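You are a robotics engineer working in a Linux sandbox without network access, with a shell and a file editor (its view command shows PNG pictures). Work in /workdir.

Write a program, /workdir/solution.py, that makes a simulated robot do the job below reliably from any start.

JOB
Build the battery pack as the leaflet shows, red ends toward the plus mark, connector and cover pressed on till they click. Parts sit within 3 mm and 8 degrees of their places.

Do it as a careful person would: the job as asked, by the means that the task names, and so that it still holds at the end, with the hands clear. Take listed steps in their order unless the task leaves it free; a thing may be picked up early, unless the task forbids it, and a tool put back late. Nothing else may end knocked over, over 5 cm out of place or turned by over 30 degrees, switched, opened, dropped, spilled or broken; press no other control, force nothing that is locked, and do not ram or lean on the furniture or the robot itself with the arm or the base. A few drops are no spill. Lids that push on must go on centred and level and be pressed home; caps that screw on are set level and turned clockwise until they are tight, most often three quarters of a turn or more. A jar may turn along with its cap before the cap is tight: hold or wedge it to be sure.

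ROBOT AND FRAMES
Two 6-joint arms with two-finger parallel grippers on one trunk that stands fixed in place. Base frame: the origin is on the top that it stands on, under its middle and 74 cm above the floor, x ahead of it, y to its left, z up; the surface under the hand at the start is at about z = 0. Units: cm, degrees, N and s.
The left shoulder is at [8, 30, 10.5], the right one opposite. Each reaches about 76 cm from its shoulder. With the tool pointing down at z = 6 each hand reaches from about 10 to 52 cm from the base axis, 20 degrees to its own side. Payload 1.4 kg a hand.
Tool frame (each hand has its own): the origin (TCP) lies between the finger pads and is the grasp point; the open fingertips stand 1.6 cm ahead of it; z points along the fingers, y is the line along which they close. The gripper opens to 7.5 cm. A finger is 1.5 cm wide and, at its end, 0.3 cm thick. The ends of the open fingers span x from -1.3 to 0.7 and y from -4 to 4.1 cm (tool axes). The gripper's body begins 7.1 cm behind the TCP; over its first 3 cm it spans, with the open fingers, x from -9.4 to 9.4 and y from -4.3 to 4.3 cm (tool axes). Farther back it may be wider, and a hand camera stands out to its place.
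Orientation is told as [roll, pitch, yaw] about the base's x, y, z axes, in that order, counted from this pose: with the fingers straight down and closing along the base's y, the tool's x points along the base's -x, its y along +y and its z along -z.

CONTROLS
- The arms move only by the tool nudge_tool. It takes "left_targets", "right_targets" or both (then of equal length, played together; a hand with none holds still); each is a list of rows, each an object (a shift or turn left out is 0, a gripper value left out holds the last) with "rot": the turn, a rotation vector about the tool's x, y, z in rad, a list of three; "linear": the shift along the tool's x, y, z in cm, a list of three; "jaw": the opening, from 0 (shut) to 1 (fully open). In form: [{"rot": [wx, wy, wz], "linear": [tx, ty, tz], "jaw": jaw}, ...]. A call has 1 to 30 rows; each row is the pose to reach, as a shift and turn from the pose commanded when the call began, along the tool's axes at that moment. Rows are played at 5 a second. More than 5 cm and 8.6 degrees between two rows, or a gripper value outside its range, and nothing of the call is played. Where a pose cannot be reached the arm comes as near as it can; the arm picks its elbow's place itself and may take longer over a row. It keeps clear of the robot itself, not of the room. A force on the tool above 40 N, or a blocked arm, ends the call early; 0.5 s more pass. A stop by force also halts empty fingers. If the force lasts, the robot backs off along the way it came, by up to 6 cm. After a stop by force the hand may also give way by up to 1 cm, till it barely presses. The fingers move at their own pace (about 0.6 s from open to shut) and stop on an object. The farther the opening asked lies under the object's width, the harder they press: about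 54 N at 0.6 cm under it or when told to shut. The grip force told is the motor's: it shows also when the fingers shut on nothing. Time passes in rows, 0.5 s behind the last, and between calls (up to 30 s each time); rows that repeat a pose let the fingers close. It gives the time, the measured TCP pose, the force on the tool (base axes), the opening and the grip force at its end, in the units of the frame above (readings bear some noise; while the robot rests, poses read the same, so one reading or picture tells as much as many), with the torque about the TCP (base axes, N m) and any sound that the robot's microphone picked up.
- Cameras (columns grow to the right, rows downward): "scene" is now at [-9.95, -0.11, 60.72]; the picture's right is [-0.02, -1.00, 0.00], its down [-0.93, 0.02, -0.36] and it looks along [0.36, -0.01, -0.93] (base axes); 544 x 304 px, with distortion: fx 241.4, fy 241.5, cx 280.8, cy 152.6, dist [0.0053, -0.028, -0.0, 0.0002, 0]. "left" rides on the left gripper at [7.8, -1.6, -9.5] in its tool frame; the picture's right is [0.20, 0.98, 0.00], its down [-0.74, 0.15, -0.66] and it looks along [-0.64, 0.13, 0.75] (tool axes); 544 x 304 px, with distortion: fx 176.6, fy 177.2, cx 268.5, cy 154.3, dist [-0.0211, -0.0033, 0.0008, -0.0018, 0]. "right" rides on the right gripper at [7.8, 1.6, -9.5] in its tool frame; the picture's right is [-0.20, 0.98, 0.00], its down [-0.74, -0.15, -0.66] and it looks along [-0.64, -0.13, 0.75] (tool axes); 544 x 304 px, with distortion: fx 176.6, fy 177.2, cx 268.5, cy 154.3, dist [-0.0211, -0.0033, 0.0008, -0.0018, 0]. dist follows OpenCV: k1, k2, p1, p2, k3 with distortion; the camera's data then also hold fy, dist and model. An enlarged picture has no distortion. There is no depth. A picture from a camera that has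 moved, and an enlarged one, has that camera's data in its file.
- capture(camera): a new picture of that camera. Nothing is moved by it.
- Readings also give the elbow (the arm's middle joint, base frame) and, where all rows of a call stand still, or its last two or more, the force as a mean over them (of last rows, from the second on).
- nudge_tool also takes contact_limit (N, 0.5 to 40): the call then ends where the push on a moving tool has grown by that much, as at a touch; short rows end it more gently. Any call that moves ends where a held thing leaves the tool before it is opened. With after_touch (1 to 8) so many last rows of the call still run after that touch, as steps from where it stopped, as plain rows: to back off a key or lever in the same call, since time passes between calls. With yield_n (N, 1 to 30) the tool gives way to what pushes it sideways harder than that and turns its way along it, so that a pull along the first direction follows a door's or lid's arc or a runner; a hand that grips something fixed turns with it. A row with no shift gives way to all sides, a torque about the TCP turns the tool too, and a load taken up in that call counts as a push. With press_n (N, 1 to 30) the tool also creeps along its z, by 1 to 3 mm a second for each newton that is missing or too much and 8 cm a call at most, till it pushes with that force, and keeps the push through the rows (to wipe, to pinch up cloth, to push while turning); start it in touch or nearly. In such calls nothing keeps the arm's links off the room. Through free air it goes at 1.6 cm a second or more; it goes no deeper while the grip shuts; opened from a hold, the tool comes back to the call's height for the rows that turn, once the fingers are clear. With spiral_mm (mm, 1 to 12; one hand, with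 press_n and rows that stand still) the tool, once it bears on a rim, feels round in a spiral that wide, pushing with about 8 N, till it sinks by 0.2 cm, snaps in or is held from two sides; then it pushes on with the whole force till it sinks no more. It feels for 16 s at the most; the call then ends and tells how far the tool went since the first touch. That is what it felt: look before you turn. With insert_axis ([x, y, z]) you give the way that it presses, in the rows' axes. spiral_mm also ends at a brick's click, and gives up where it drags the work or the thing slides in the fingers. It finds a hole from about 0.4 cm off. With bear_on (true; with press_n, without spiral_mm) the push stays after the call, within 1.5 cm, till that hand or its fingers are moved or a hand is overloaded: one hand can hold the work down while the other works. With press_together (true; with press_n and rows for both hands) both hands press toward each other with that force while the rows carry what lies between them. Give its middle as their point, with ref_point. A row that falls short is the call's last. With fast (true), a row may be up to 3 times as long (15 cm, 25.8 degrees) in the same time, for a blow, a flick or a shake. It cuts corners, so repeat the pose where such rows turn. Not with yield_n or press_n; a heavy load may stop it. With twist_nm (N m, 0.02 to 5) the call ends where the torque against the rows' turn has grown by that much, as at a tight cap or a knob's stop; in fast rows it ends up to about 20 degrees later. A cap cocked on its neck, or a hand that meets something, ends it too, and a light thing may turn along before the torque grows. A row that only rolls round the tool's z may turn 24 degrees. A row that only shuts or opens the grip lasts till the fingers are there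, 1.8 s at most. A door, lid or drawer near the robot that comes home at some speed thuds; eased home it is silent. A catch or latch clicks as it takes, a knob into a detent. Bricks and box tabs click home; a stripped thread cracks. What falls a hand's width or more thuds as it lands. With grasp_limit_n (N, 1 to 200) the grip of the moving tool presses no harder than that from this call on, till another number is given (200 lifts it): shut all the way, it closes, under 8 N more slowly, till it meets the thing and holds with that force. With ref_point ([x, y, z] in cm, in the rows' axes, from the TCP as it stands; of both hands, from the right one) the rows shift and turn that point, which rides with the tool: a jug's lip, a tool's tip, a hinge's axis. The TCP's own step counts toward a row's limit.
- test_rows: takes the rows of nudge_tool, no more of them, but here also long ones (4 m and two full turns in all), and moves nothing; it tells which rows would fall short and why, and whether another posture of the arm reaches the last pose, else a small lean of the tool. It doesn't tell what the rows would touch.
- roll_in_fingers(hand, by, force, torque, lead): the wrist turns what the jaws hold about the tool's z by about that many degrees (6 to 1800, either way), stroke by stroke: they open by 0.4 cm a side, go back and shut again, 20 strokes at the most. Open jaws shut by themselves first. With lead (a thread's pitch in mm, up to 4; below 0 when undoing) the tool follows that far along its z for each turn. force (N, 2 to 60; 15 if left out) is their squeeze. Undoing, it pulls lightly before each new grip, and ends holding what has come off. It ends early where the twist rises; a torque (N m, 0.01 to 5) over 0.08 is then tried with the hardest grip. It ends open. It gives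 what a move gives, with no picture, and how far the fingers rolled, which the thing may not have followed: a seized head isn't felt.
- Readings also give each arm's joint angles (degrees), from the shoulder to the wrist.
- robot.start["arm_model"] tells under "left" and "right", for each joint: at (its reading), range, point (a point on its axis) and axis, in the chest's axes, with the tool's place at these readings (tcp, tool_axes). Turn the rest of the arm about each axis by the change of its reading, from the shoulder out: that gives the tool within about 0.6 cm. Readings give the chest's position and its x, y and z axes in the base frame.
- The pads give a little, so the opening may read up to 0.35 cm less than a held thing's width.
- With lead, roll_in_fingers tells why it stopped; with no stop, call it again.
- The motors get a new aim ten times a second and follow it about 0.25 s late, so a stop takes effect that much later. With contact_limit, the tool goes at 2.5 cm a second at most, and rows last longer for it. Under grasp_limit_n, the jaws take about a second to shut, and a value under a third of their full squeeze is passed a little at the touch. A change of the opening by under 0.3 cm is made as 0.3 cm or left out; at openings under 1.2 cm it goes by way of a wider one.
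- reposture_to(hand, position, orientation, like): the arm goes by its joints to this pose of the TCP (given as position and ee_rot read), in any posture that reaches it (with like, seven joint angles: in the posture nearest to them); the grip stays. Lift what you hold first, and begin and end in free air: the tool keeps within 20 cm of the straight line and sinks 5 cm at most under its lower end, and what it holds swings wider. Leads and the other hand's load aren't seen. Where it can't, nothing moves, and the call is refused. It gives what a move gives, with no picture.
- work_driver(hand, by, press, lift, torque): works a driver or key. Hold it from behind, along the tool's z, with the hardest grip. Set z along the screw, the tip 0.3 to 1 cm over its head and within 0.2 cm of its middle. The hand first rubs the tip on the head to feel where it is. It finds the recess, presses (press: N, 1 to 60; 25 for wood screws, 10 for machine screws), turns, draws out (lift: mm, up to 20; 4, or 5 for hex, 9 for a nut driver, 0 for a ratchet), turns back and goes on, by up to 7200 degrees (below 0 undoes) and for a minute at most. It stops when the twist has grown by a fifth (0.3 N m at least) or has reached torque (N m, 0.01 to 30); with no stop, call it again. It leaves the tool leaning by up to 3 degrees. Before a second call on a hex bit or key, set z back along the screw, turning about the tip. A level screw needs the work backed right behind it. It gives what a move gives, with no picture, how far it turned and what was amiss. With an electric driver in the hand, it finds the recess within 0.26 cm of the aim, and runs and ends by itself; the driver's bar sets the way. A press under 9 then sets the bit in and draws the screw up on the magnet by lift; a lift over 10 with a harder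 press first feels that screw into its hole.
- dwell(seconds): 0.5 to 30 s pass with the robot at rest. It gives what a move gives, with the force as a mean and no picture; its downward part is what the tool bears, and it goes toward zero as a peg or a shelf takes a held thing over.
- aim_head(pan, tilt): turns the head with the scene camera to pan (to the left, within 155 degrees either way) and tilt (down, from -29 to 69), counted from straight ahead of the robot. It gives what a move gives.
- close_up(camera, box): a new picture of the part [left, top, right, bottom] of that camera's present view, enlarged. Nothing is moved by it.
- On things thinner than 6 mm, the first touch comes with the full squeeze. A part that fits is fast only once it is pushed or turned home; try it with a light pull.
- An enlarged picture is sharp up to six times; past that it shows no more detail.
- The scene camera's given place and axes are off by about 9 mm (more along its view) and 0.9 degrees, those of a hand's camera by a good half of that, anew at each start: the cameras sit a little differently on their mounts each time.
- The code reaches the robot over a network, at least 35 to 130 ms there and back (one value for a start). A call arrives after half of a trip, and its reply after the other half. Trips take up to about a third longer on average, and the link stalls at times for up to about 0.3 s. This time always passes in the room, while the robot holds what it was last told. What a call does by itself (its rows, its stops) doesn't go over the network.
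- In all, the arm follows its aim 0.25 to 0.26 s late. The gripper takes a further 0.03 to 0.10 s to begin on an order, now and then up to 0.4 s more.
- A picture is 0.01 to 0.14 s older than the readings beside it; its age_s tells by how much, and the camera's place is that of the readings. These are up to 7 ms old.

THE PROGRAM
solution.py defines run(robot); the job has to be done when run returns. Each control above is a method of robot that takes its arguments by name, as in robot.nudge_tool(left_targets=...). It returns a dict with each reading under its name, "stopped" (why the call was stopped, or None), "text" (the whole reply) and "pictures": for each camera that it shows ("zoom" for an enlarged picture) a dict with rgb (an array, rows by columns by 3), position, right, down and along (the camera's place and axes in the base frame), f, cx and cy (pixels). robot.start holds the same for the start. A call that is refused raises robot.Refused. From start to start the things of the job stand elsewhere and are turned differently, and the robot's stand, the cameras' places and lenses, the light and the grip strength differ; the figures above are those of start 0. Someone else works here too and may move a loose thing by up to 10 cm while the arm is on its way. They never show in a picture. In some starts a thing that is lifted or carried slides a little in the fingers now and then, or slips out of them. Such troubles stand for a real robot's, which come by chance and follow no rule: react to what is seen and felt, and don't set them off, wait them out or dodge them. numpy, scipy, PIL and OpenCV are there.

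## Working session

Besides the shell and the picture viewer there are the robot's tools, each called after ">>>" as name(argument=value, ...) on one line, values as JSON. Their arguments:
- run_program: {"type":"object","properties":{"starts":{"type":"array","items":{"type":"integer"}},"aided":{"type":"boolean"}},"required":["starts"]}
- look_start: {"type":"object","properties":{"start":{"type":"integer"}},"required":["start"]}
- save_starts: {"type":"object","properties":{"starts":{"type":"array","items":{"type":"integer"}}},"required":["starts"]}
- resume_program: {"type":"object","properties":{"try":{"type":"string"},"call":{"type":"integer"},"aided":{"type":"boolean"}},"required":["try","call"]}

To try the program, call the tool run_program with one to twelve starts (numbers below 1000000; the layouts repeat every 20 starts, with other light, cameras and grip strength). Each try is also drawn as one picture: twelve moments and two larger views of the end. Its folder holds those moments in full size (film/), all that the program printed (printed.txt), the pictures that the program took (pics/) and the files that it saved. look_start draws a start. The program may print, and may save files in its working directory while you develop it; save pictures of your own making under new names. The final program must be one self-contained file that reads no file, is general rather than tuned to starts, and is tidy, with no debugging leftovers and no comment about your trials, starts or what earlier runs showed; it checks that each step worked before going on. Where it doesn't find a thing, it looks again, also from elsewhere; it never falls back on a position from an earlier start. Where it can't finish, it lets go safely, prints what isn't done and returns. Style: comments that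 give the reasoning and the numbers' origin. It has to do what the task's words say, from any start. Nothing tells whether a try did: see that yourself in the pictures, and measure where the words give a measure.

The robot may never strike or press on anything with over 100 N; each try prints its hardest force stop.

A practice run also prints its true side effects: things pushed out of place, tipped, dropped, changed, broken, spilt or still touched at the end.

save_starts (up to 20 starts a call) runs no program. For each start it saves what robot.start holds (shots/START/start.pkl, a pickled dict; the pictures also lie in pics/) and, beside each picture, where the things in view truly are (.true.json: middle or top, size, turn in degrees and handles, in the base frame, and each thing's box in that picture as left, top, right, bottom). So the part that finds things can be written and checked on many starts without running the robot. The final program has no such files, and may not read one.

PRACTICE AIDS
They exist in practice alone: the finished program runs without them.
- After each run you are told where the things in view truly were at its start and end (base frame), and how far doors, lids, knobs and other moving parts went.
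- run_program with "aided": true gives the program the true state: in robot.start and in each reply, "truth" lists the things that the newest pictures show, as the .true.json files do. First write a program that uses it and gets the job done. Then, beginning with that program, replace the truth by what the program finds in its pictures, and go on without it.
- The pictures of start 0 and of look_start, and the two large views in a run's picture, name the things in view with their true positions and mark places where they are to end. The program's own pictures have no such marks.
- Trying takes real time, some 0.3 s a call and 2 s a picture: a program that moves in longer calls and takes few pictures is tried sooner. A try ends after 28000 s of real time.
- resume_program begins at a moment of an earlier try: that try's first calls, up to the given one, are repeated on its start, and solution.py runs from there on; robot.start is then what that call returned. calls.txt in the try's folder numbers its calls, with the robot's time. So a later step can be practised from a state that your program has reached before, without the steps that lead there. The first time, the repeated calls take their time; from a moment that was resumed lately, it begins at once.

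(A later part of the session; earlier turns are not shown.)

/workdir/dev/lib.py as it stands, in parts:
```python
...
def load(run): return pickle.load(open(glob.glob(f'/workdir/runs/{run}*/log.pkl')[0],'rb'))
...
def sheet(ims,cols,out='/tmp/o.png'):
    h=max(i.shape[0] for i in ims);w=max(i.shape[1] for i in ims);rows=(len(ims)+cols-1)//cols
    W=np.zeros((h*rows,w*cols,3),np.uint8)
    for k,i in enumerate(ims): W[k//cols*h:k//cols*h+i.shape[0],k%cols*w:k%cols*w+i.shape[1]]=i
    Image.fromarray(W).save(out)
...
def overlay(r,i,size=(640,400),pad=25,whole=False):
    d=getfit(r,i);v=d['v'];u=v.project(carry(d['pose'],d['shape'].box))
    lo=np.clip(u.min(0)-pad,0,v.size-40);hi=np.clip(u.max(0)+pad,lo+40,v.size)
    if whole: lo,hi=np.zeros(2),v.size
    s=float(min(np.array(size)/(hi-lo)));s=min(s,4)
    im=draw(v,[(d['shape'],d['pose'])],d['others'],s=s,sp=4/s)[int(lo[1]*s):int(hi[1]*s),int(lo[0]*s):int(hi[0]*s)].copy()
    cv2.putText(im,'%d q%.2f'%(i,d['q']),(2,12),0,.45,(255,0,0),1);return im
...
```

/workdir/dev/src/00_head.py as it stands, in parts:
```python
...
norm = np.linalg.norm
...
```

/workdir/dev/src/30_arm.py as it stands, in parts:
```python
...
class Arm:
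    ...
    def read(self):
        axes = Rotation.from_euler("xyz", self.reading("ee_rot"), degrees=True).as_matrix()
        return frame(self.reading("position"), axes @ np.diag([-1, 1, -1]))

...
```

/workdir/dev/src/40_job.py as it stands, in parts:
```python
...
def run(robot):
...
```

```bash
cd /workdir; cat > dev/dn.sh <<'EOF'
#!/bin/bash
# dn.sh run [from] [to] : notes of drops
awk -F'[][]' -v a=${2:-0} -v b=${3:-99999} '$2>=a && $2<=b' /workdir/runs/$1/notes.txt | grep -E "DROP|TROUBLE|located|fetch|hand over|hand_over|gap|!|seated|felt|set_down|trimmed|Error|fit.*hand_over" | grep -v "gap 7.0\|gap 1.5" | uniq -f1 | cut -c1-${W:-230}
EOF
chmod +x dev/dn.sh; for s in 74 73; do echo == $s; dev/dn.sh 043_start$s | head -42; done
```

```text
== 74
[68]    gap 0 -> 0.38 54.0
[71] DROP board end 0 1
[73] TROUBLE the board has slipped out of the fingers
[87]    located [(0.78, 0.96, True, 8.7, 0.1, 0.2), (0.77, 0.96, True, 8.7, 0.1, 0.2), (0.77, 0.96, False, 8.7, 0.1, 0.2), (0.76, 0.96, False, 8.7, 0.1, 0.2)]
[99]    located [(0.74, 0.92, False, 8.7, 0.1, 0.2), (0.74, 0.92, False, 8.7, 0.1, 0.2), (0.73, 0.91, False, 8.7, 0.1, 0.2), (0.69, 0.86, True, 8.7, 0.1, 0.2)]
[99]    fetch right 2.2 [-5.7   0.    1.43] [ 0.  0. -1.] -2.2 [8.66 0.06 0.24] [-0.02  0.    1.  ]
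[105]    gap 0 -> 1.75 54.1
[107] hand_over right t=166
[107]    hand over 0.0 [[-0.87 -0.35  0.35 22.  ]
[113]    ! nudge_tool left hand out of reach, approached as far as the arm can: row 1 (row 1: joint 4 at its end (1 is at the shoulder); short by 0.4 cm and 1.0 degrees)
[115]    ! nudge_tool left hand out of reach, approached as far as the arm can: row 1 (row 1: joint 4 at its end (1 is at the shoulder); short by 0.4 cm and 0.0 degrees)
[118]    trimmed [ 0.05  0.04  0.24  0.11  0.32 -0.37]
[120]    fit157 hand_over fingers q0.53 n418 [-0.2   0.33  0.31 -0.61  2.16 -1.18 -0.01]
[125]    fit158 hand_over fingers q0.56 n444 [ 0.08 -0.02 -0.14 -0.29  0.1   0.17 -0.01]
[133]    gap 0 -> 0.41 54.1
[134]    gap 3.0 -> 3.05 0.0
[136]    ! nudge_tool left hand out of reach, approached as far as the arm can: row 1 (row 1: joint 4 at its end (1 is at the shoulder); short by 1.1 cm and 0.0 degrees)
[140] set_down left t=229
[149]    trimmed [ 1.51  2.91  0.46  1.86  0.72 -1.02]
[150] TROUBLE something holds the hand off its place
[151] set_down left t=248
[157]    gap 2.65 -> 2.69 0.0
[183]    gap 0 -> 0.38 53.7
[200]    gap 1.25 -> 1.27 0.1
[203]    fit241 looks_seated board q0.31 n123 [-0.05  0.   -0.33 -0.    3.77  0.01  0.01]
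[203] seated board [ 0.    0.05 -0.33  3.77  0.    0.01] 0.31
[214]    gap 0 -> 0.29 53.7
[216] DROP blue plate mid 7 30
[218] TROUBLE the blue plate has slipped out of the fingers
[232]    located [(0.67, 0.94, False, -17.1, -14.3, 0.5), (0.66, 0.93, False, -17.1, -14.3, 0.5), (0.66, 0.94, False, -17.1, -14.3, 0.5), (0.64, 0.9, True, -17.1, -14.3, 0.5)]
[232]    fetch right 2.2 [-1.58  0.    1.56] [ 0.14  0.   -0.99] 0.5 [-17.14 -14.32   0.54] [-0.18  0.09  0.98]
[238]    gap 0 -> 1.7 54.2
[240] hand_over right t=369
[240]    hand over 1.0 [[-1.   -0.    0.   22.  ]
[247]    fit277 hand_over fingers q0.57 n225 [-0.86  0.32  0.67 -8.05 -3.2  -0.72  0.  ]
[249]    fit278 hand_over fingers q0.51 n259 [ 0.11 -0.01 -0.07 -3.01 -2.28  0.62  0.07]
[251]    gap 0 -> 0.0 41.4
[252]    gap 2.59 -> 2.59 0.0
[252] TROUBLE the fingers didn't close on the blue plate
[254] set_down right t=405
[261]    gap 4.11 -> 4.1 0.2
[263]    ! nudge_tool right hand out of reach, approached as far as the arm can: row 21 (row 21: the arm would meet the other arm; short by 0.7 cm and 1.0 degrees)
== 73
[70]    gap 0 -> 0.37 55.9
[74] DROP board trim 3 4
[76] TROUBLE the board has slipped out of the fingers
[91]    located [(0.62, 0.93, False, 5.9, -0.1, 0.2), (0.62, 0.92, False, 5.9, -0.1, 0.2), (0.59, 0.87, True, 5.9, -0.1, 0.2), (0.58, 0.88, False, 5.9, -0.1, 0.2)]
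[91]    fetch left 0.5 [ 4.88 -0.    1.44] [ 0.14 -0.   -0.99] 4.2 [ 5.93 -0.05  0.18] [-0.02  0.    1.  ]
[97]    gap 0 -> 1.71 56.0
[99] hand_over left t=153
[99]    hand over 0.0 [[ 1.    0.   -0.   22.  ]
[107]    fit141 hand_over fingers q0.37 n300 [-1.32 -0.68  1.47 -0.09  1.93  0.57 -0.  ]
[111]    fit142 hand_over fingers q0.35 n274 [ 0.1   0.11 -0.09 -0.76 -0.48  0.5  -0.03]
[114]    gap 0 -> 0.0 43.5
[115]    gap 2.65 -> 2.6 0.1
[115] TROUBLE the fingers didn't close on the board
[116] set_down left t=187
[117]    ! nudge_tool left hand out of reach, approached as far as the arm can: row 9 (row 9: the arm would meet the other arm; short by 0.9 cm and 3.0 degrees)
[117] TROUBLE the arm was stopped on its way
[118] set_down left t=191
[119]    ! nudge_tool left hand out of reach, approached as far as the arm can: row 1 (row 1: the arm would meet the other arm; short by 1.3 cm and 5.0 degrees)
[119] TROUBLE the arm was stopped on its way
[120] set_down left t=193
[121]    ! nudge_tool left hand out of reach, approached as far as the arm can: row 1 (row 1: the arm would meet the other arm; short by 1.4 cm and 5.0 degrees)
[121] TROUBLE the arm was stopped on its way
[122] set_down left t=196
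[123]    ! nudge_tool left hand out of reach, approached as far as the arm can: row 1 (row 1: the arm would meet the other arm; short by 1.4 cm and 5.0 degrees)
[123] TROUBLE the arm was stopped on its way
[124] set_down left t=198
[125]    ! nudge_tool left hand out of reach, approached as far as the arm can: row 1 (row 1: the arm would meet the other arm; short by 1.5 cm and 5.0 degrees)
[125] TROUBLE the arm was stopped on its way
[126] set_down left t=201
[127]    ! nudge_tool left hand out of reach, approached as far as the arm can: row 1 (row 1: the arm would meet the other arm; short by 1.4 cm and 5.0 degrees)
[127] TROUBLE the arm was stopped on its way
[128] set_down left t=203
[129]    ! nudge_tool left hand out of reach, approached as far as the arm can: row 1 (row 1: the arm would meet the other arm; short by 1.4 cm and 5.0 degrees)
[129] TROUBLE the arm was stopped on its way
[130] set_down left t=206
[131]    ! nudge_tool left hand out of reach, approached as far as the arm can: row 1 (row 1: the arm would meet the other arm; short by 1.4 cm and 5.0 degrees)
[131] TROUBLE the arm was stopped on its way
[132] set_down left t=207
[133]    ! nudge_tool left hand out of reach, approached as far as the arm can: row 1 (row 1: the arm would meet the other arm; short by 1.4 cm and 5.0 degrees)
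[133] TROUBLE the arm was stopped on its way
[134] set_down left t=210
[135]    ! nudge_tool left hand out of reach, approached as far as the arm can: row 1 (row 1: the arm would meet the other arm; short by 1.4 cm and 5.0 degrees)
```

```bash
cd /workdir; awk -F'[][]' '$2>=261' runs/043_start74/notes.txt | grep -v "^ \|^$" | cut -c1-330 | head -16; python3 - <<'EOF'
import pickle
C=pickle.load(open('/workdir/runs/043_start74/calls.pkl','rb'))
print(len(C)); 
import subprocess
print(subprocess.run("sed -n 262,278p /workdir/runs/043_start74/calls.txt | cut -c1-120",shell=True,capture_output=True,text=True).stdout)
for i in range(261,len(C)):
    n,k,r=C[i]; print(i+1,n,[(a,len(b)) for a,b in k.items() if 'targets' in a],r.get('left_position'),r.get('right_position'),r.get('stopped'))
EOF
```

```text
[261]    gap 4.11 -> 4.1 0.2
[262] retrieve t=421
[263]    ! nudge_tool right hand out of reach, approached as far as the arm can: row 21 (row 21: the arm would meet the other arm; short by 0.7 cm and 1.0 degrees)
[264] TROUBLE the arm was stopped on its way
[266] retrieve t=427
[267]    ! nudge_tool right hand out of reach, approached as far as the arm can: row 1 (row 1: the arm would meet the other arm; short by 2.1 cm and 3.0 degrees)
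[268] TROUBLE the arm was stopped on its way
[270] retrieve t=430
[271]    ! nudge_tool right hand out of reach, approached as far as the arm can: row 1 (row 1: the arm would meet the other arm; short by 2.1 cm and 3.0 degrees)
[272] TROUBLE the arm was stopped on its way
[278] Traceback (most recent call last):
[278] end t=441
278
262 425.6 s nudge_tool
263 431.2 s nudge_tool
264 432.1 s reposture_to
265 432.9 s nudge_tool
266 433.8 s nudge_tool
267 435.4 s nudge_tool
268 436.3 s reposture_to
269 437.1 s nudge_tool
270 438.0 s nudge_tool
271 439.7 s nudge_tool
272 440.6 s reposture_to
273 441.4 s nudge_tool
274 442.3 s nudge_tool
275 443.1 s nudge_tool
276 444.0 s nudge_tool
277 450.1 s nudge_tool
278 456.4 s nudge_tool

262 nudge_tool [('right_targets', 4)] [23.4, 2.09, 18.72] [45.51, -41.16, 6.11] None
263 nudge_tool [('right_targets', 28)] [23.18, 2.13, 18.75] [24.21, -2.87, 10.21] None
264 reposture_to [] [23.14, 2.11, 18.74] [24.23, -2.87, 10.21] None
265 nudge_tool [('left_targets', 1)] [23.14, 2.1, 18.74] [24.2, -2.85, 10.22] None
266 nudge_tool [('right_targets', 1)] [23.14, 2.1, 18.74] [24.2, -2.85, 10.22] None
267 nudge_tool [('right_targets', 5)] [23.14, 2.11, 18.74] [24.21, -2.85, 10.22] None
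268 reposture_to [] [23.14, 2.11, 18.73] [24.19, -2.84, 10.21] None
269 nudge_tool [('left_targets', 1)] [23.14, 2.11, 18.73] [24.19, -2.84, 10.22] None
270 nudge_tool [('right_targets', 1)] [23.14, 2.11, 18.73] [24.19, -2.84, 10.22] None
271 nudge_tool [('right_targets', 5)] [23.14, 2.11, 18.73] [24.2, -2.84, 10.21] None
272 reposture_to [] [23.14, 2.11, 18.73] [24.2, -2.84, 10.21] None
273 nudge_tool [('left_targets', 1)] [23.14, 2.11, 18.73] [24.2, -2.84, 10.21] None
274 nudge_tool [('right_targets', 1)] [23.14, 2.11, 18.73] [24.2, -2.84, 10.21] None
275 nudge_tool [('left_targets', 1)] [23.14, 2.11, 18.73] [24.2, -2.84, 10.21] None
276 nudge_tool [('right_targets', 1)] [23.14, 2.11, 18.73] [24.2, -2.84, 10.21] None
277 nudge_tool [('left_targets', 27)] [16.31, 51.47, 11.92] [24.2, -2.84, 10.21] None
278 nudge_tool [('right_targets', 28)] [16.31, 51.48, 11.93] [16.21, -51.76, 11.89] None
```

View /workdir/runs/043_start74/film.png

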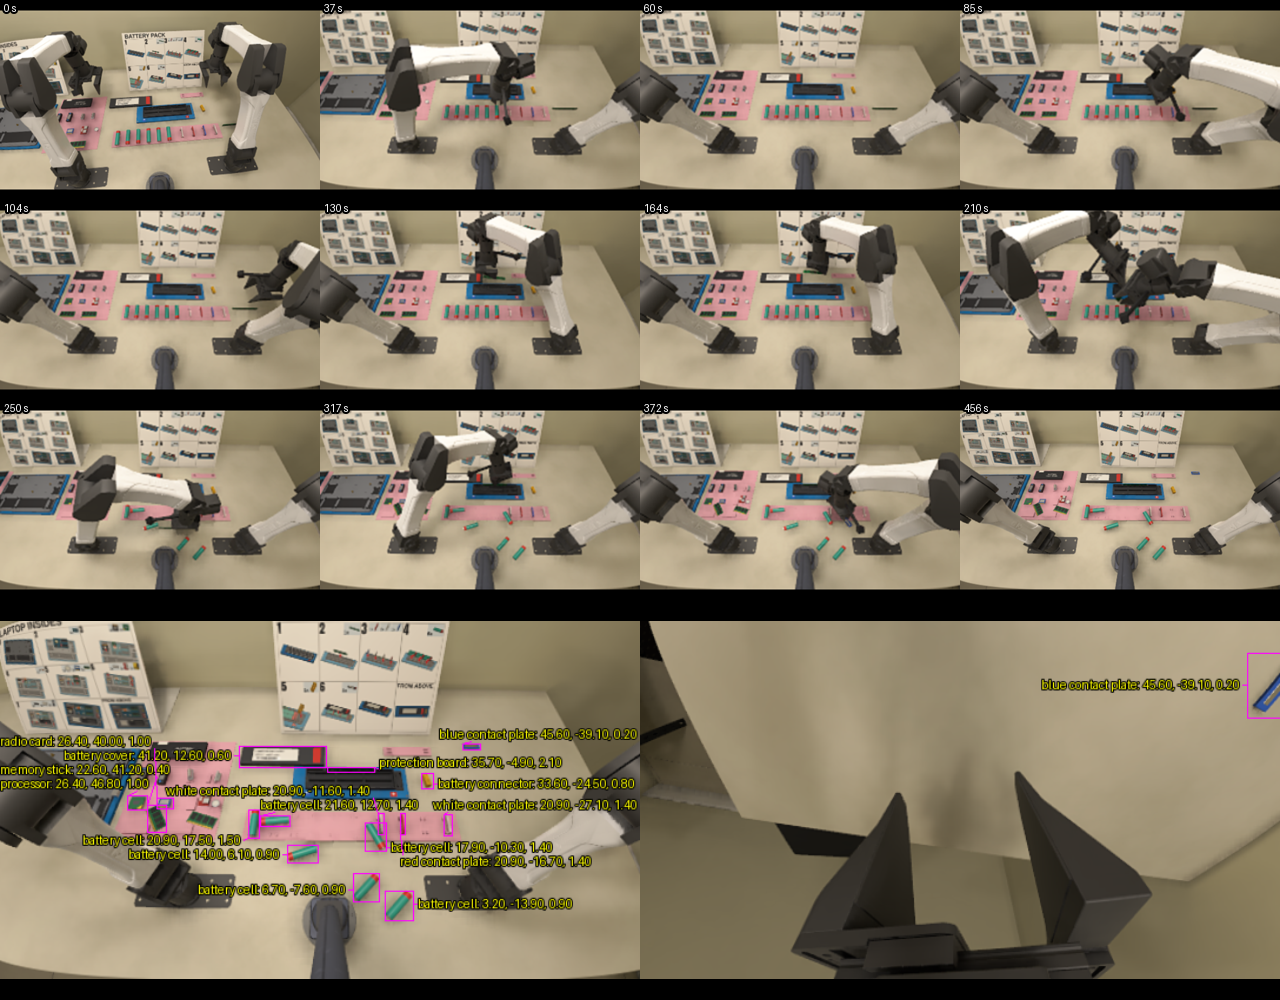

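```bash
cd /workdir; python3 - <<'EOF'
import pickle
C=pickle.load(open('/workdir/runs/043_start74/calls.pkl','rb'))
for i in range(134,160):
    n,k,r=C[i]; print(i+1,n[:8],[(a[:5],len(b)) for a,b in k.items() if 'targets' in a],r.get('left_position'),r.get('left_ee_rot'),r.get('left_joint angles'),r.get('stopped'))
EOF
grep -A3 "hand over" runs/043_start7[34]/notes.txt | cut -c1-200 | cut -d: -f2- | cut -d- -f3- | head -14
```

```text
135 nudge_to [('right', 2)] [23.91, 1.98, 19.26] [-45.2, 6.4, -28.9] [35.6, 17.6, 0.0, 81.3, 80.8, 44.5, 9.5] None
136 nudge_to [('left_', 2)] [24.63, 3.52, 20.92] [-45.1, 6.7, -28.8] [32.8, 18.4, 0.0, 76.5, 87.7, 44.6, 5.8] None
137 nudge_to [('left_', 25)] [13.34, 48.73, 7.72] [-1.0, 0.0, 66.1] [-68.8, -4.7, 0.0, 120.1, 64.7, 89.0, -2.7] None
138 nudge_to [('right', 30)] [13.34, 48.72, 7.71] [-1.0, 0.1, 66.1] [-68.9, -4.7, 0.0, 120.1, 64.7, 89.0, -2.7] None
139 nudge_to [('right', 5)] [13.34, 48.72, 7.71] [-1.0, 0.1, 66.1] [-68.9, -4.7, 0.0, 120.1, 64.7, 89.0, -2.7] None
140 nudge_to [('left_', 1)] [13.35, 48.73, 7.67] [-1.0, 0.0, 66.1] [-68.8, -4.7, 0.0, 120.2, 64.6, 89.0, -2.7] None
141 nudge_to [('left_', 30)] [17.85, -1.46, 3.93] [2.0, 3.6, -78.2] [71.4, 29.1, 0.0, 88.3, 66.0, 92.4, -6.8] None
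142 nudge_to [('left_', 3)] [13.04, -4.46, 3.45] [1.2, 3.0, -86.6] [80.0, 32.3, 0.0, 84.3, 66.3, 91.6, -6.5] None
143 nudge_to [('left_', 6)] [13.01, -4.54, 3.01] [1.3, 2.8, -86.6] [80.1, 32.6, 0.0, 84.8, 65.2, 91.6, -6.5] None
144 nudge_to [('left_', 3)] [13.18, -4.49, 2.99] [1.3, 2.0, -86.8] [79.8, 31.7, 0.0, 86.0, 64.1, 91.5, -7.0] None
145 nudge_to [('left_', 2)] [13.2, -4.48, 3.0] [1.1, 2.0, -86.8] [79.7, 31.7, 0.0, 86.0, 64.1, 91.4, -7.1] None
146 nudge_to [('left_', 2)] [13.2, -4.48, 3.0] [1.1, 2.0, -86.8] [79.7, 31.7, 0.0, 86.0, 64.1, 91.4, -7.1] None
147 nudge_to [('left_', 2)] [13.21, -4.48, 3.0] [1.1, 2.0, -86.8] [79.7, 31.7, 0.0, 86.0, 64.1, 91.4, -7.1] None
148 nudge_to [('left_', 2)] [13.21, -4.48, 3.0] [1.1, 2.0, -86.8] [79.7, 31.7, 0.0, 86.0, 64.1, 91.4, -7.1] None
149 nudge_to [('left_', 2)] [13.21, -4.48, 3.0] [1.1, 2.0, -86.8] [79.7, 31.7, 0.0, 86.0, 64.1, 91.4, -7.1] None
150 repostur [] [13.21, -4.4, 3.16] [0.9, 2.0, -86.6] [79.5, 31.4, 0.0, 86.1, 64.3, 91.1, -7.0] None
151 nudge_to [('left_', 4)] [13.15, -4.43, 7.22] [0.9, 2.5, -86.7] [79.7, 30.5, 0.0, 78.4, 73.5, 91.2, -7.0] None
152 nudge_to [('left_', 3)] [14.69, -1.67, 7.1] [0.5, 4.2, -87.9] [76.8, 26.6, 0.0, 84.9, 72.6, 91.3, -11.1] None
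153 nudge_to [('left_', 6)] [14.68, -1.72, 3.69] [0.6, 3.7, -87.9] [76.8, 27.7, 0.0, 91.0, 64.8, 91.2, -11.1] None
154 nudge_to [('left_', 2)] [14.68, -1.59, 3.42] [0.5, 3.8, -87.9] [76.8, 27.7, 0.0, 91.7, 64.2, 91.2, -11.1] None
155 nudge_to [('left_', 7)] [14.68, -1.57, 3.09] [0.6, 3.4, -87.9] [76.8, 27.4, 0.0, 92.7, 63.0, 91.2, -11.2] None
156 repostur [] [14.53, -1.56, 3.21] [0.6, 3.4, -88.1] [77.0, 27.3, 0.0, 92.7, 63.2, 91.2, -11.1] None
157 nudge_to [('left_', 2)] [14.66, -1.57, 3.15] [0.6, 3.4, -88.0] [76.8, 27.3, 0.0, 92.7, 63.1, 91.2, -11.2] None
158 nudge_to [('left_', 3)] [14.56, -1.43, 6.14] [0.5, 3.8, -88.1] [76.8, 25.9, 0.0, 87.9, 69.8, 91.2, -11.2] None
159 nudge_to [('right', 1)] [14.58, -1.44, 6.13] [0.5, 3.8, -88.0] [76.8, 25.9, 0.0, 88.0, 69.7, 91.2, -11.2] None
160 nudge_to [('left_', 30)] [16.34, 51.76, 11.95] [0.0, -0.2, 64.8] [-64.6, 2.6, 0.0, 103.2, 74.1, 90.0, 0.2] None

0.    0.71 -0.71  0.  ]
0.02] [-0.99 -0.15 -0.02] [-0.3   0.    1.78] [-1.  0.  0.]
1.32 -0.68  1.47 -0.09  1.93  0.57 -0.  ]

0.35  0.35 22.  ]
0.61  0.61 -0.  ]
0.01] [ 1. -0.  0.] [0.3  0.   1.78] [1. 0. 0.]
 row 1 (row 1: joint 4 at its end (1 is at the shoulder); short by 0.4 cm and 1.0 degrees)

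0.    0.   22.  ]
0.71  0.71 -0.  ]
0.99  0.14 -0.02] [-0.3   0.    1.78] [1. 0. 0.]
0.86  0.32  0.67 -8.05 -3.2  -0.72  0.  ]
```

```bash
cd /workdir; python3 - <<'EOF'
import pickle,glob,re,numpy as np
from scipy.spatial.transform import Rotation as R
for f in sorted(glob.glob('/workdir/runs/0[34]*/calls.pkl')):
    C=pickle.load(open(f,'rb'));seen=0
    for i,(n,k,r) in enumerate(C):
        m=re.search(r'as far as the arm can:(.*)',r.get('text',''))
        if m and n=='nudge_tool' and 'would meet the other' not in m[1] and seen<3:
            seen+=1
            key=[a for a in k if 'targets' in a][0];s=key.split('_')[0]
            prev=[c[2] for c in C[:i] if s+'_position' in c[2]][-1]
            moved=np.linalg.norm(np.subtract(r[s+'_position'],prev[s+'_position']))
            print(f.split('/')[3],i+1,'rows',len(k[key]),'asked %.1f moved %.1f dt %.1f'%(np.linalg.norm(k[key][-1]['linear']),moved,r['clock']-prev['clock']),re.sub(r' \(1 is at the shoulder\)','',m[1])[:110])
EOF
```

```text
032_start0 50 rows 8 asked 3.0 moved 1.1 dt 1.8  row 6 (row 6: the arm would meet the robot's body; short by 0.3 cm and 0.0 degrees)
032_start12 378 rows 2 asked 2.7 moved 2.4 dt 0.8  row 1 (row 1: the arm would meet the robot's body; short by 0.3 cm and 0.0 degrees)
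038_start40 66 rows 8 asked 2.9 moved 0.9 dt 1.5  row 5 (row 5: the arm would meet the robot's body; short by 0.3 cm and 0.0 degrees)
038_start40 116 rows 8 asked 3.0 moved 1.0 dt 1.6  row 4 (row 4: the arm would meet the robot's body; short by 0.4 cm and 0.0 degrees)
041_start60 58 rows 7 asked 5.7 moved 4.9 dt 1.8  row 6 (row 6: the arm would meet the robot's body; short by 0.9 cm and 1.0 degrees)
041_start60 319 rows 8 asked 3.1 moved 2.6 dt 2.1  row 8 (row 8: the arm would meet the robot's body; short by 0.4 cm and 0.0 degrees)
043_start74 113 rows 2 asked 0.2 moved 0.0 dt 0.8  row 1 (row 1: joint 4 at its end; short by 0.4 cm and 1.0 degrees)
043_start74 115 rows 2 asked 0.2 moved 0.0 dt 0.8  row 1 (row 1: joint 4 at its end; short by 0.4 cm and 0.0 degrees)
043_start74 136 rows 2 asked 7.0 moved 2.4 dt 0.9  row 1 (row 1: joint 4 at its end; short by 1.1 cm and 0.0 degrees)
```

```bash
cd /workdir; for s in 69 70; do echo == $s; W=170 dev/dn.sh 043_start$s | grep -v "gap [1-7]\|set_down\|hand_over [lr]" | head -56; done
```

```text
== 69
[72]    gap 0 -> 0.39 55.1
[74] DROP board mid 13 22
[76] TROUBLE the board has slipped out of the fingers
[90]    located [(0.35, 0.5, True, 4.0, -16.5, 1.0), (0.34, 0.49, True, 4.0, -16.5, 1.0), (0.34, 0.48, True, 4.0, -16.5, 1.0), (0.33, 0.48, False, 4.0, -16.5, 1.0)]
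[117]    gap 0 -> 0.39 54.9
[132]    fit204 looks_seated board q0.47 n122 [ 0.03 -0.    0.   -0.01 -0.52  0.02  0.04]
[132] seated board [-0.   -0.03  0.   -0.52  0.01  0.02] 0.47
[144]    gap 0 -> 0.3 54.8
[148] DROP blue plate trim 3 4
[150] TROUBLE the blue plate has slipped out of the fingers
[164]    located [(0.37, 0.67, True, -0.5, 10.7, 2.0), (0.34, 0.67, True, -0.5, 10.8, 2.1), (0.32, 0.53, False, -0.3, 10.7, 2.0), (0.26, 0.54, False, -0.3, 10.7, 2.0)]
[181]    fit320 looks_seated blue plate q0.66 n58 [-0.04  0.    0.05 -0.    1.27  0.01 -0.  ]
[181] seated blue plate [ 0.04 -0.    0.05  0.   -1.27  0.01] 0.66
[191]    gap 0 -> 0.3 55.5
[193] DROP white plate mid 2 7
[195] TROUBLE the white plate has slipped out of the fingers
[209]    located [(0.69, 0.84, True, 2.7, 7.7, 2.3), (0.6, 0.86, True, 13.1, -24.6, 4.4), (0.57, 0.71, False, 2.4, 8.1, 2.5), (0.56, 0.86, True, 1.5, 7.1, 2.8)]
[221]    located [(0.51, 0.91, True, 18.2, 13.7, 2.7), (0.46, 0.89, True, 17.6, 13.8, 3.3), (0.42, 0.96, True, 18.4, 13.7, 3.6), (0.38, 0.7, False, 17.6, 11.2, 0.8)]
[221]    fetch left 2.2 [-0.67  0.    1.88] [-0.14  0.   -0.99] 6.7 [18.21 13.66  2.67] [-0.63 -0.12  0.77]
[228]    gap 0 -> 0.0 39.2
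[229] TROUBLE the fingers didn't close on the white plate
[243]    located [(0.21, 1.0, True, 20.8, 15.4, 4.0), (0.19, 1.0, True, 24.9, 16.9, 1.2), (0.13, 1.0, True, 22.7, 16.4, 3.6), (0.05, 0.81, True, 22.6, 16.4, 1.3)]
[267]    gap 0 -> 0.27 54.8
[285]    fit477 looks_seated white plate q1.00 n47 [-0.01 -0.   -0.08  0.   -0.04  0.01  0.02]
[285] seated white plate [ 0.01  0.   -0.08 -0.    0.04  0.01] 1.0
[298]    trimmed [ 0.04  0.07 -0.95  0.09 -0.12 -0.1 ]
[299] TROUBLE something holds the hand off its place
[327]    trimmed [ 0.05  0.02 -1.25  0.71 -0.04  0.02]
[328] TROUBLE something holds the hand off its place
[357]    gap 0 -> 4.38 54.1
[359] DROP white plate mid 7 24
[361] TROUBLE the white plate has slipped out of the fingers
[375]    located [(0.63, 0.77, False, -10.1, 0.8, 1.1), (0.63, 0.77, False, -10.1, 0.8, 1.1), (0.61, 0.9, True, -10.3, 0.9, 0.2), (0.53, 0.65, True, -10.1, 0.8, 1.1)]
[375]    fetch left 0.5 [1.72 0.   1.56] [ 0.14  0.   -0.99] 5.2 [-10.13   0.84   1.08] [0.06 0.08 0.99]
[383]    trimmed [ 0.01  0.   -0.67  0.35  0.28 -0.06]
[384] TROUBLE something holds the hand off its place
[398]    located [(0.74, 0.89, False, -10.0, 0.9, 0.6), (0.74, 0.89, False, -10.0, 0.9, 0.6), (0.74, 0.89, False, -10.0, 0.9, 0.6), (0.74, 0.88, False, -10.0, 0.9, 0.6)]
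[398]    fetch right 2.2 [-1.95  0.    1.46] [ 0.  0. -1.] 7.6 [-9.98  0.86  0.59] [0.05 0.09 0.99]
[408]    trimmed [-0.02 -0.12 -1.21 -1.27  0.11 -0.14]
[409] TROUBLE something holds the hand off its place
[423]    located [(0.82, 0.89, True, -10.6, 0.3, -0.2), (0.75, 0.89, False, -10.0, 0.8, 0.6), (0.74, 0.89, False, -10.0, 0.8, 0.6), (0.72, 0.88, False, -10.0, 0.8, 0.6)]
[450]    gap 0 -> 0.0 42.5
[451] TROUBLE the fingers didn't close on the white plate
[466]    located [(0.81, 0.95, False, -10.0, 0.9, 0.6), (0.81, 0.95, False, -10.0, 0.9, 0.6), (0.8, 0.94, True, -10.0, 0.9, 0.6), (0.8, 0.95, False, -10.0, 0.8, 0.6)]
[466]    fetch right 2.2 [ 1.13 -0.    1.47] [ 0.14 -0.   -0.99] 3.8 [-10.05   0.85   0.6 ] [0.01 0.06 1.  ]
[473]    gap 0 -> 2.4 55.3
[474] TROUBLE the fingers didn't close on the white plate
== 70
[68]    gap 0 -> 0.39 52.8
[69] DROP board lift 1 5
[71] TROUBLE the board has slipped out of the fingers
[85]    located [(0.3, 0.46, True, 0.8, -20.3, 0.9), (0.3, 0.45, True, 0.8, -20.3, 1.0), (0.28, 0.42, True, 0.8, -20.3, 0.9), (0.0, 0.0, True, 17.8, -14.3, -0.4)]
[109]    gap 0 -> 0.39 52.9
[123]    fit183 looks_seated board q0.48 n132 [0.02 0.   0.01 0.01 0.61 0.03 0.01]
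[123] seated board [-0.    0.02  0.01 -0.61  0.01  0.03] 0.48
[136]    gap 0 -> 0.27 52.9
[138] DROP blue plate mid 20 23
[140] TROUBLE the blue plate has slipped out of the fingers
[155]    located [(0.76, 0.92, True, -0.1, 7.4, 3.0), (0.76, 0.92, True, -0.1, 7.4, 3.0), (0.76, 0.91, True, -0.1, 7.4, 3.0), (0.75, 0.91, True, -0.1, 7.4, 3.0)]
[155]    fetch left 2.2 [-0.3   0.    1.78] [ 0.  0. -1.] -2.2 [-0.12  7.42  3.  ] [-0.    0.01  1.  ]
[162]    gap 0 -> 0.27 52.7
[198]    gap 0 -> 0.27 52.8
[213]    fit295 looks_seated blue plate q0.63 n67 [ 0.02  0.    0.05 -0.   -1.39  0.01 -0.  ]
[213] seated blue plate [ 0.02  0.    0.05 -0.   -1.39  0.01] 0.63
[224]    gap 0 -> 0.27 53.0
[228] DROP white plate trim 3 4
[230] TROUBLE the white plate has slipped out of the fingers
[244]    located [(0.96, 0.99, True, 13.6, 2.1, 2.2), (0.95, 0.97, True, 12.2, 2.2, 3.0), (0.94, 0.99, True, 12.5, 1.9, 2.8), (0.9, 0.97, True, 11.1, 2.4, 3.4)]
[256]    located [(0.42, 0.71, False, 17.1, 16.2, -0.5), (0.38, 0.5, True, 15.8, -10.7, 1.1), (0.36, 0.78, True, 12.9, -12.2, 3.9), (0.33, 0.67, False, 16.1, 15.0, 0.4)]
[256] TROUBLE no grasp reaches the white plate
[259] TROUBLE a pose is out of reach
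```

```bash
cd /workdir; cat > /tmp/v.py <<'EOF'
exec(open('/workdir/dev/lib.py').read())
ims=[overlay('043_start74',157,(560,330),whole=True),overlay('043_start74',277,(560,330),whole=True),overlay('043_start73',141,(560,330),whole=True),overlay('043_start74',278,(560,330),whole=True)]
sheet(ims,2)
EOF
python3 /tmp/v.py
```

```text
(no output)
```

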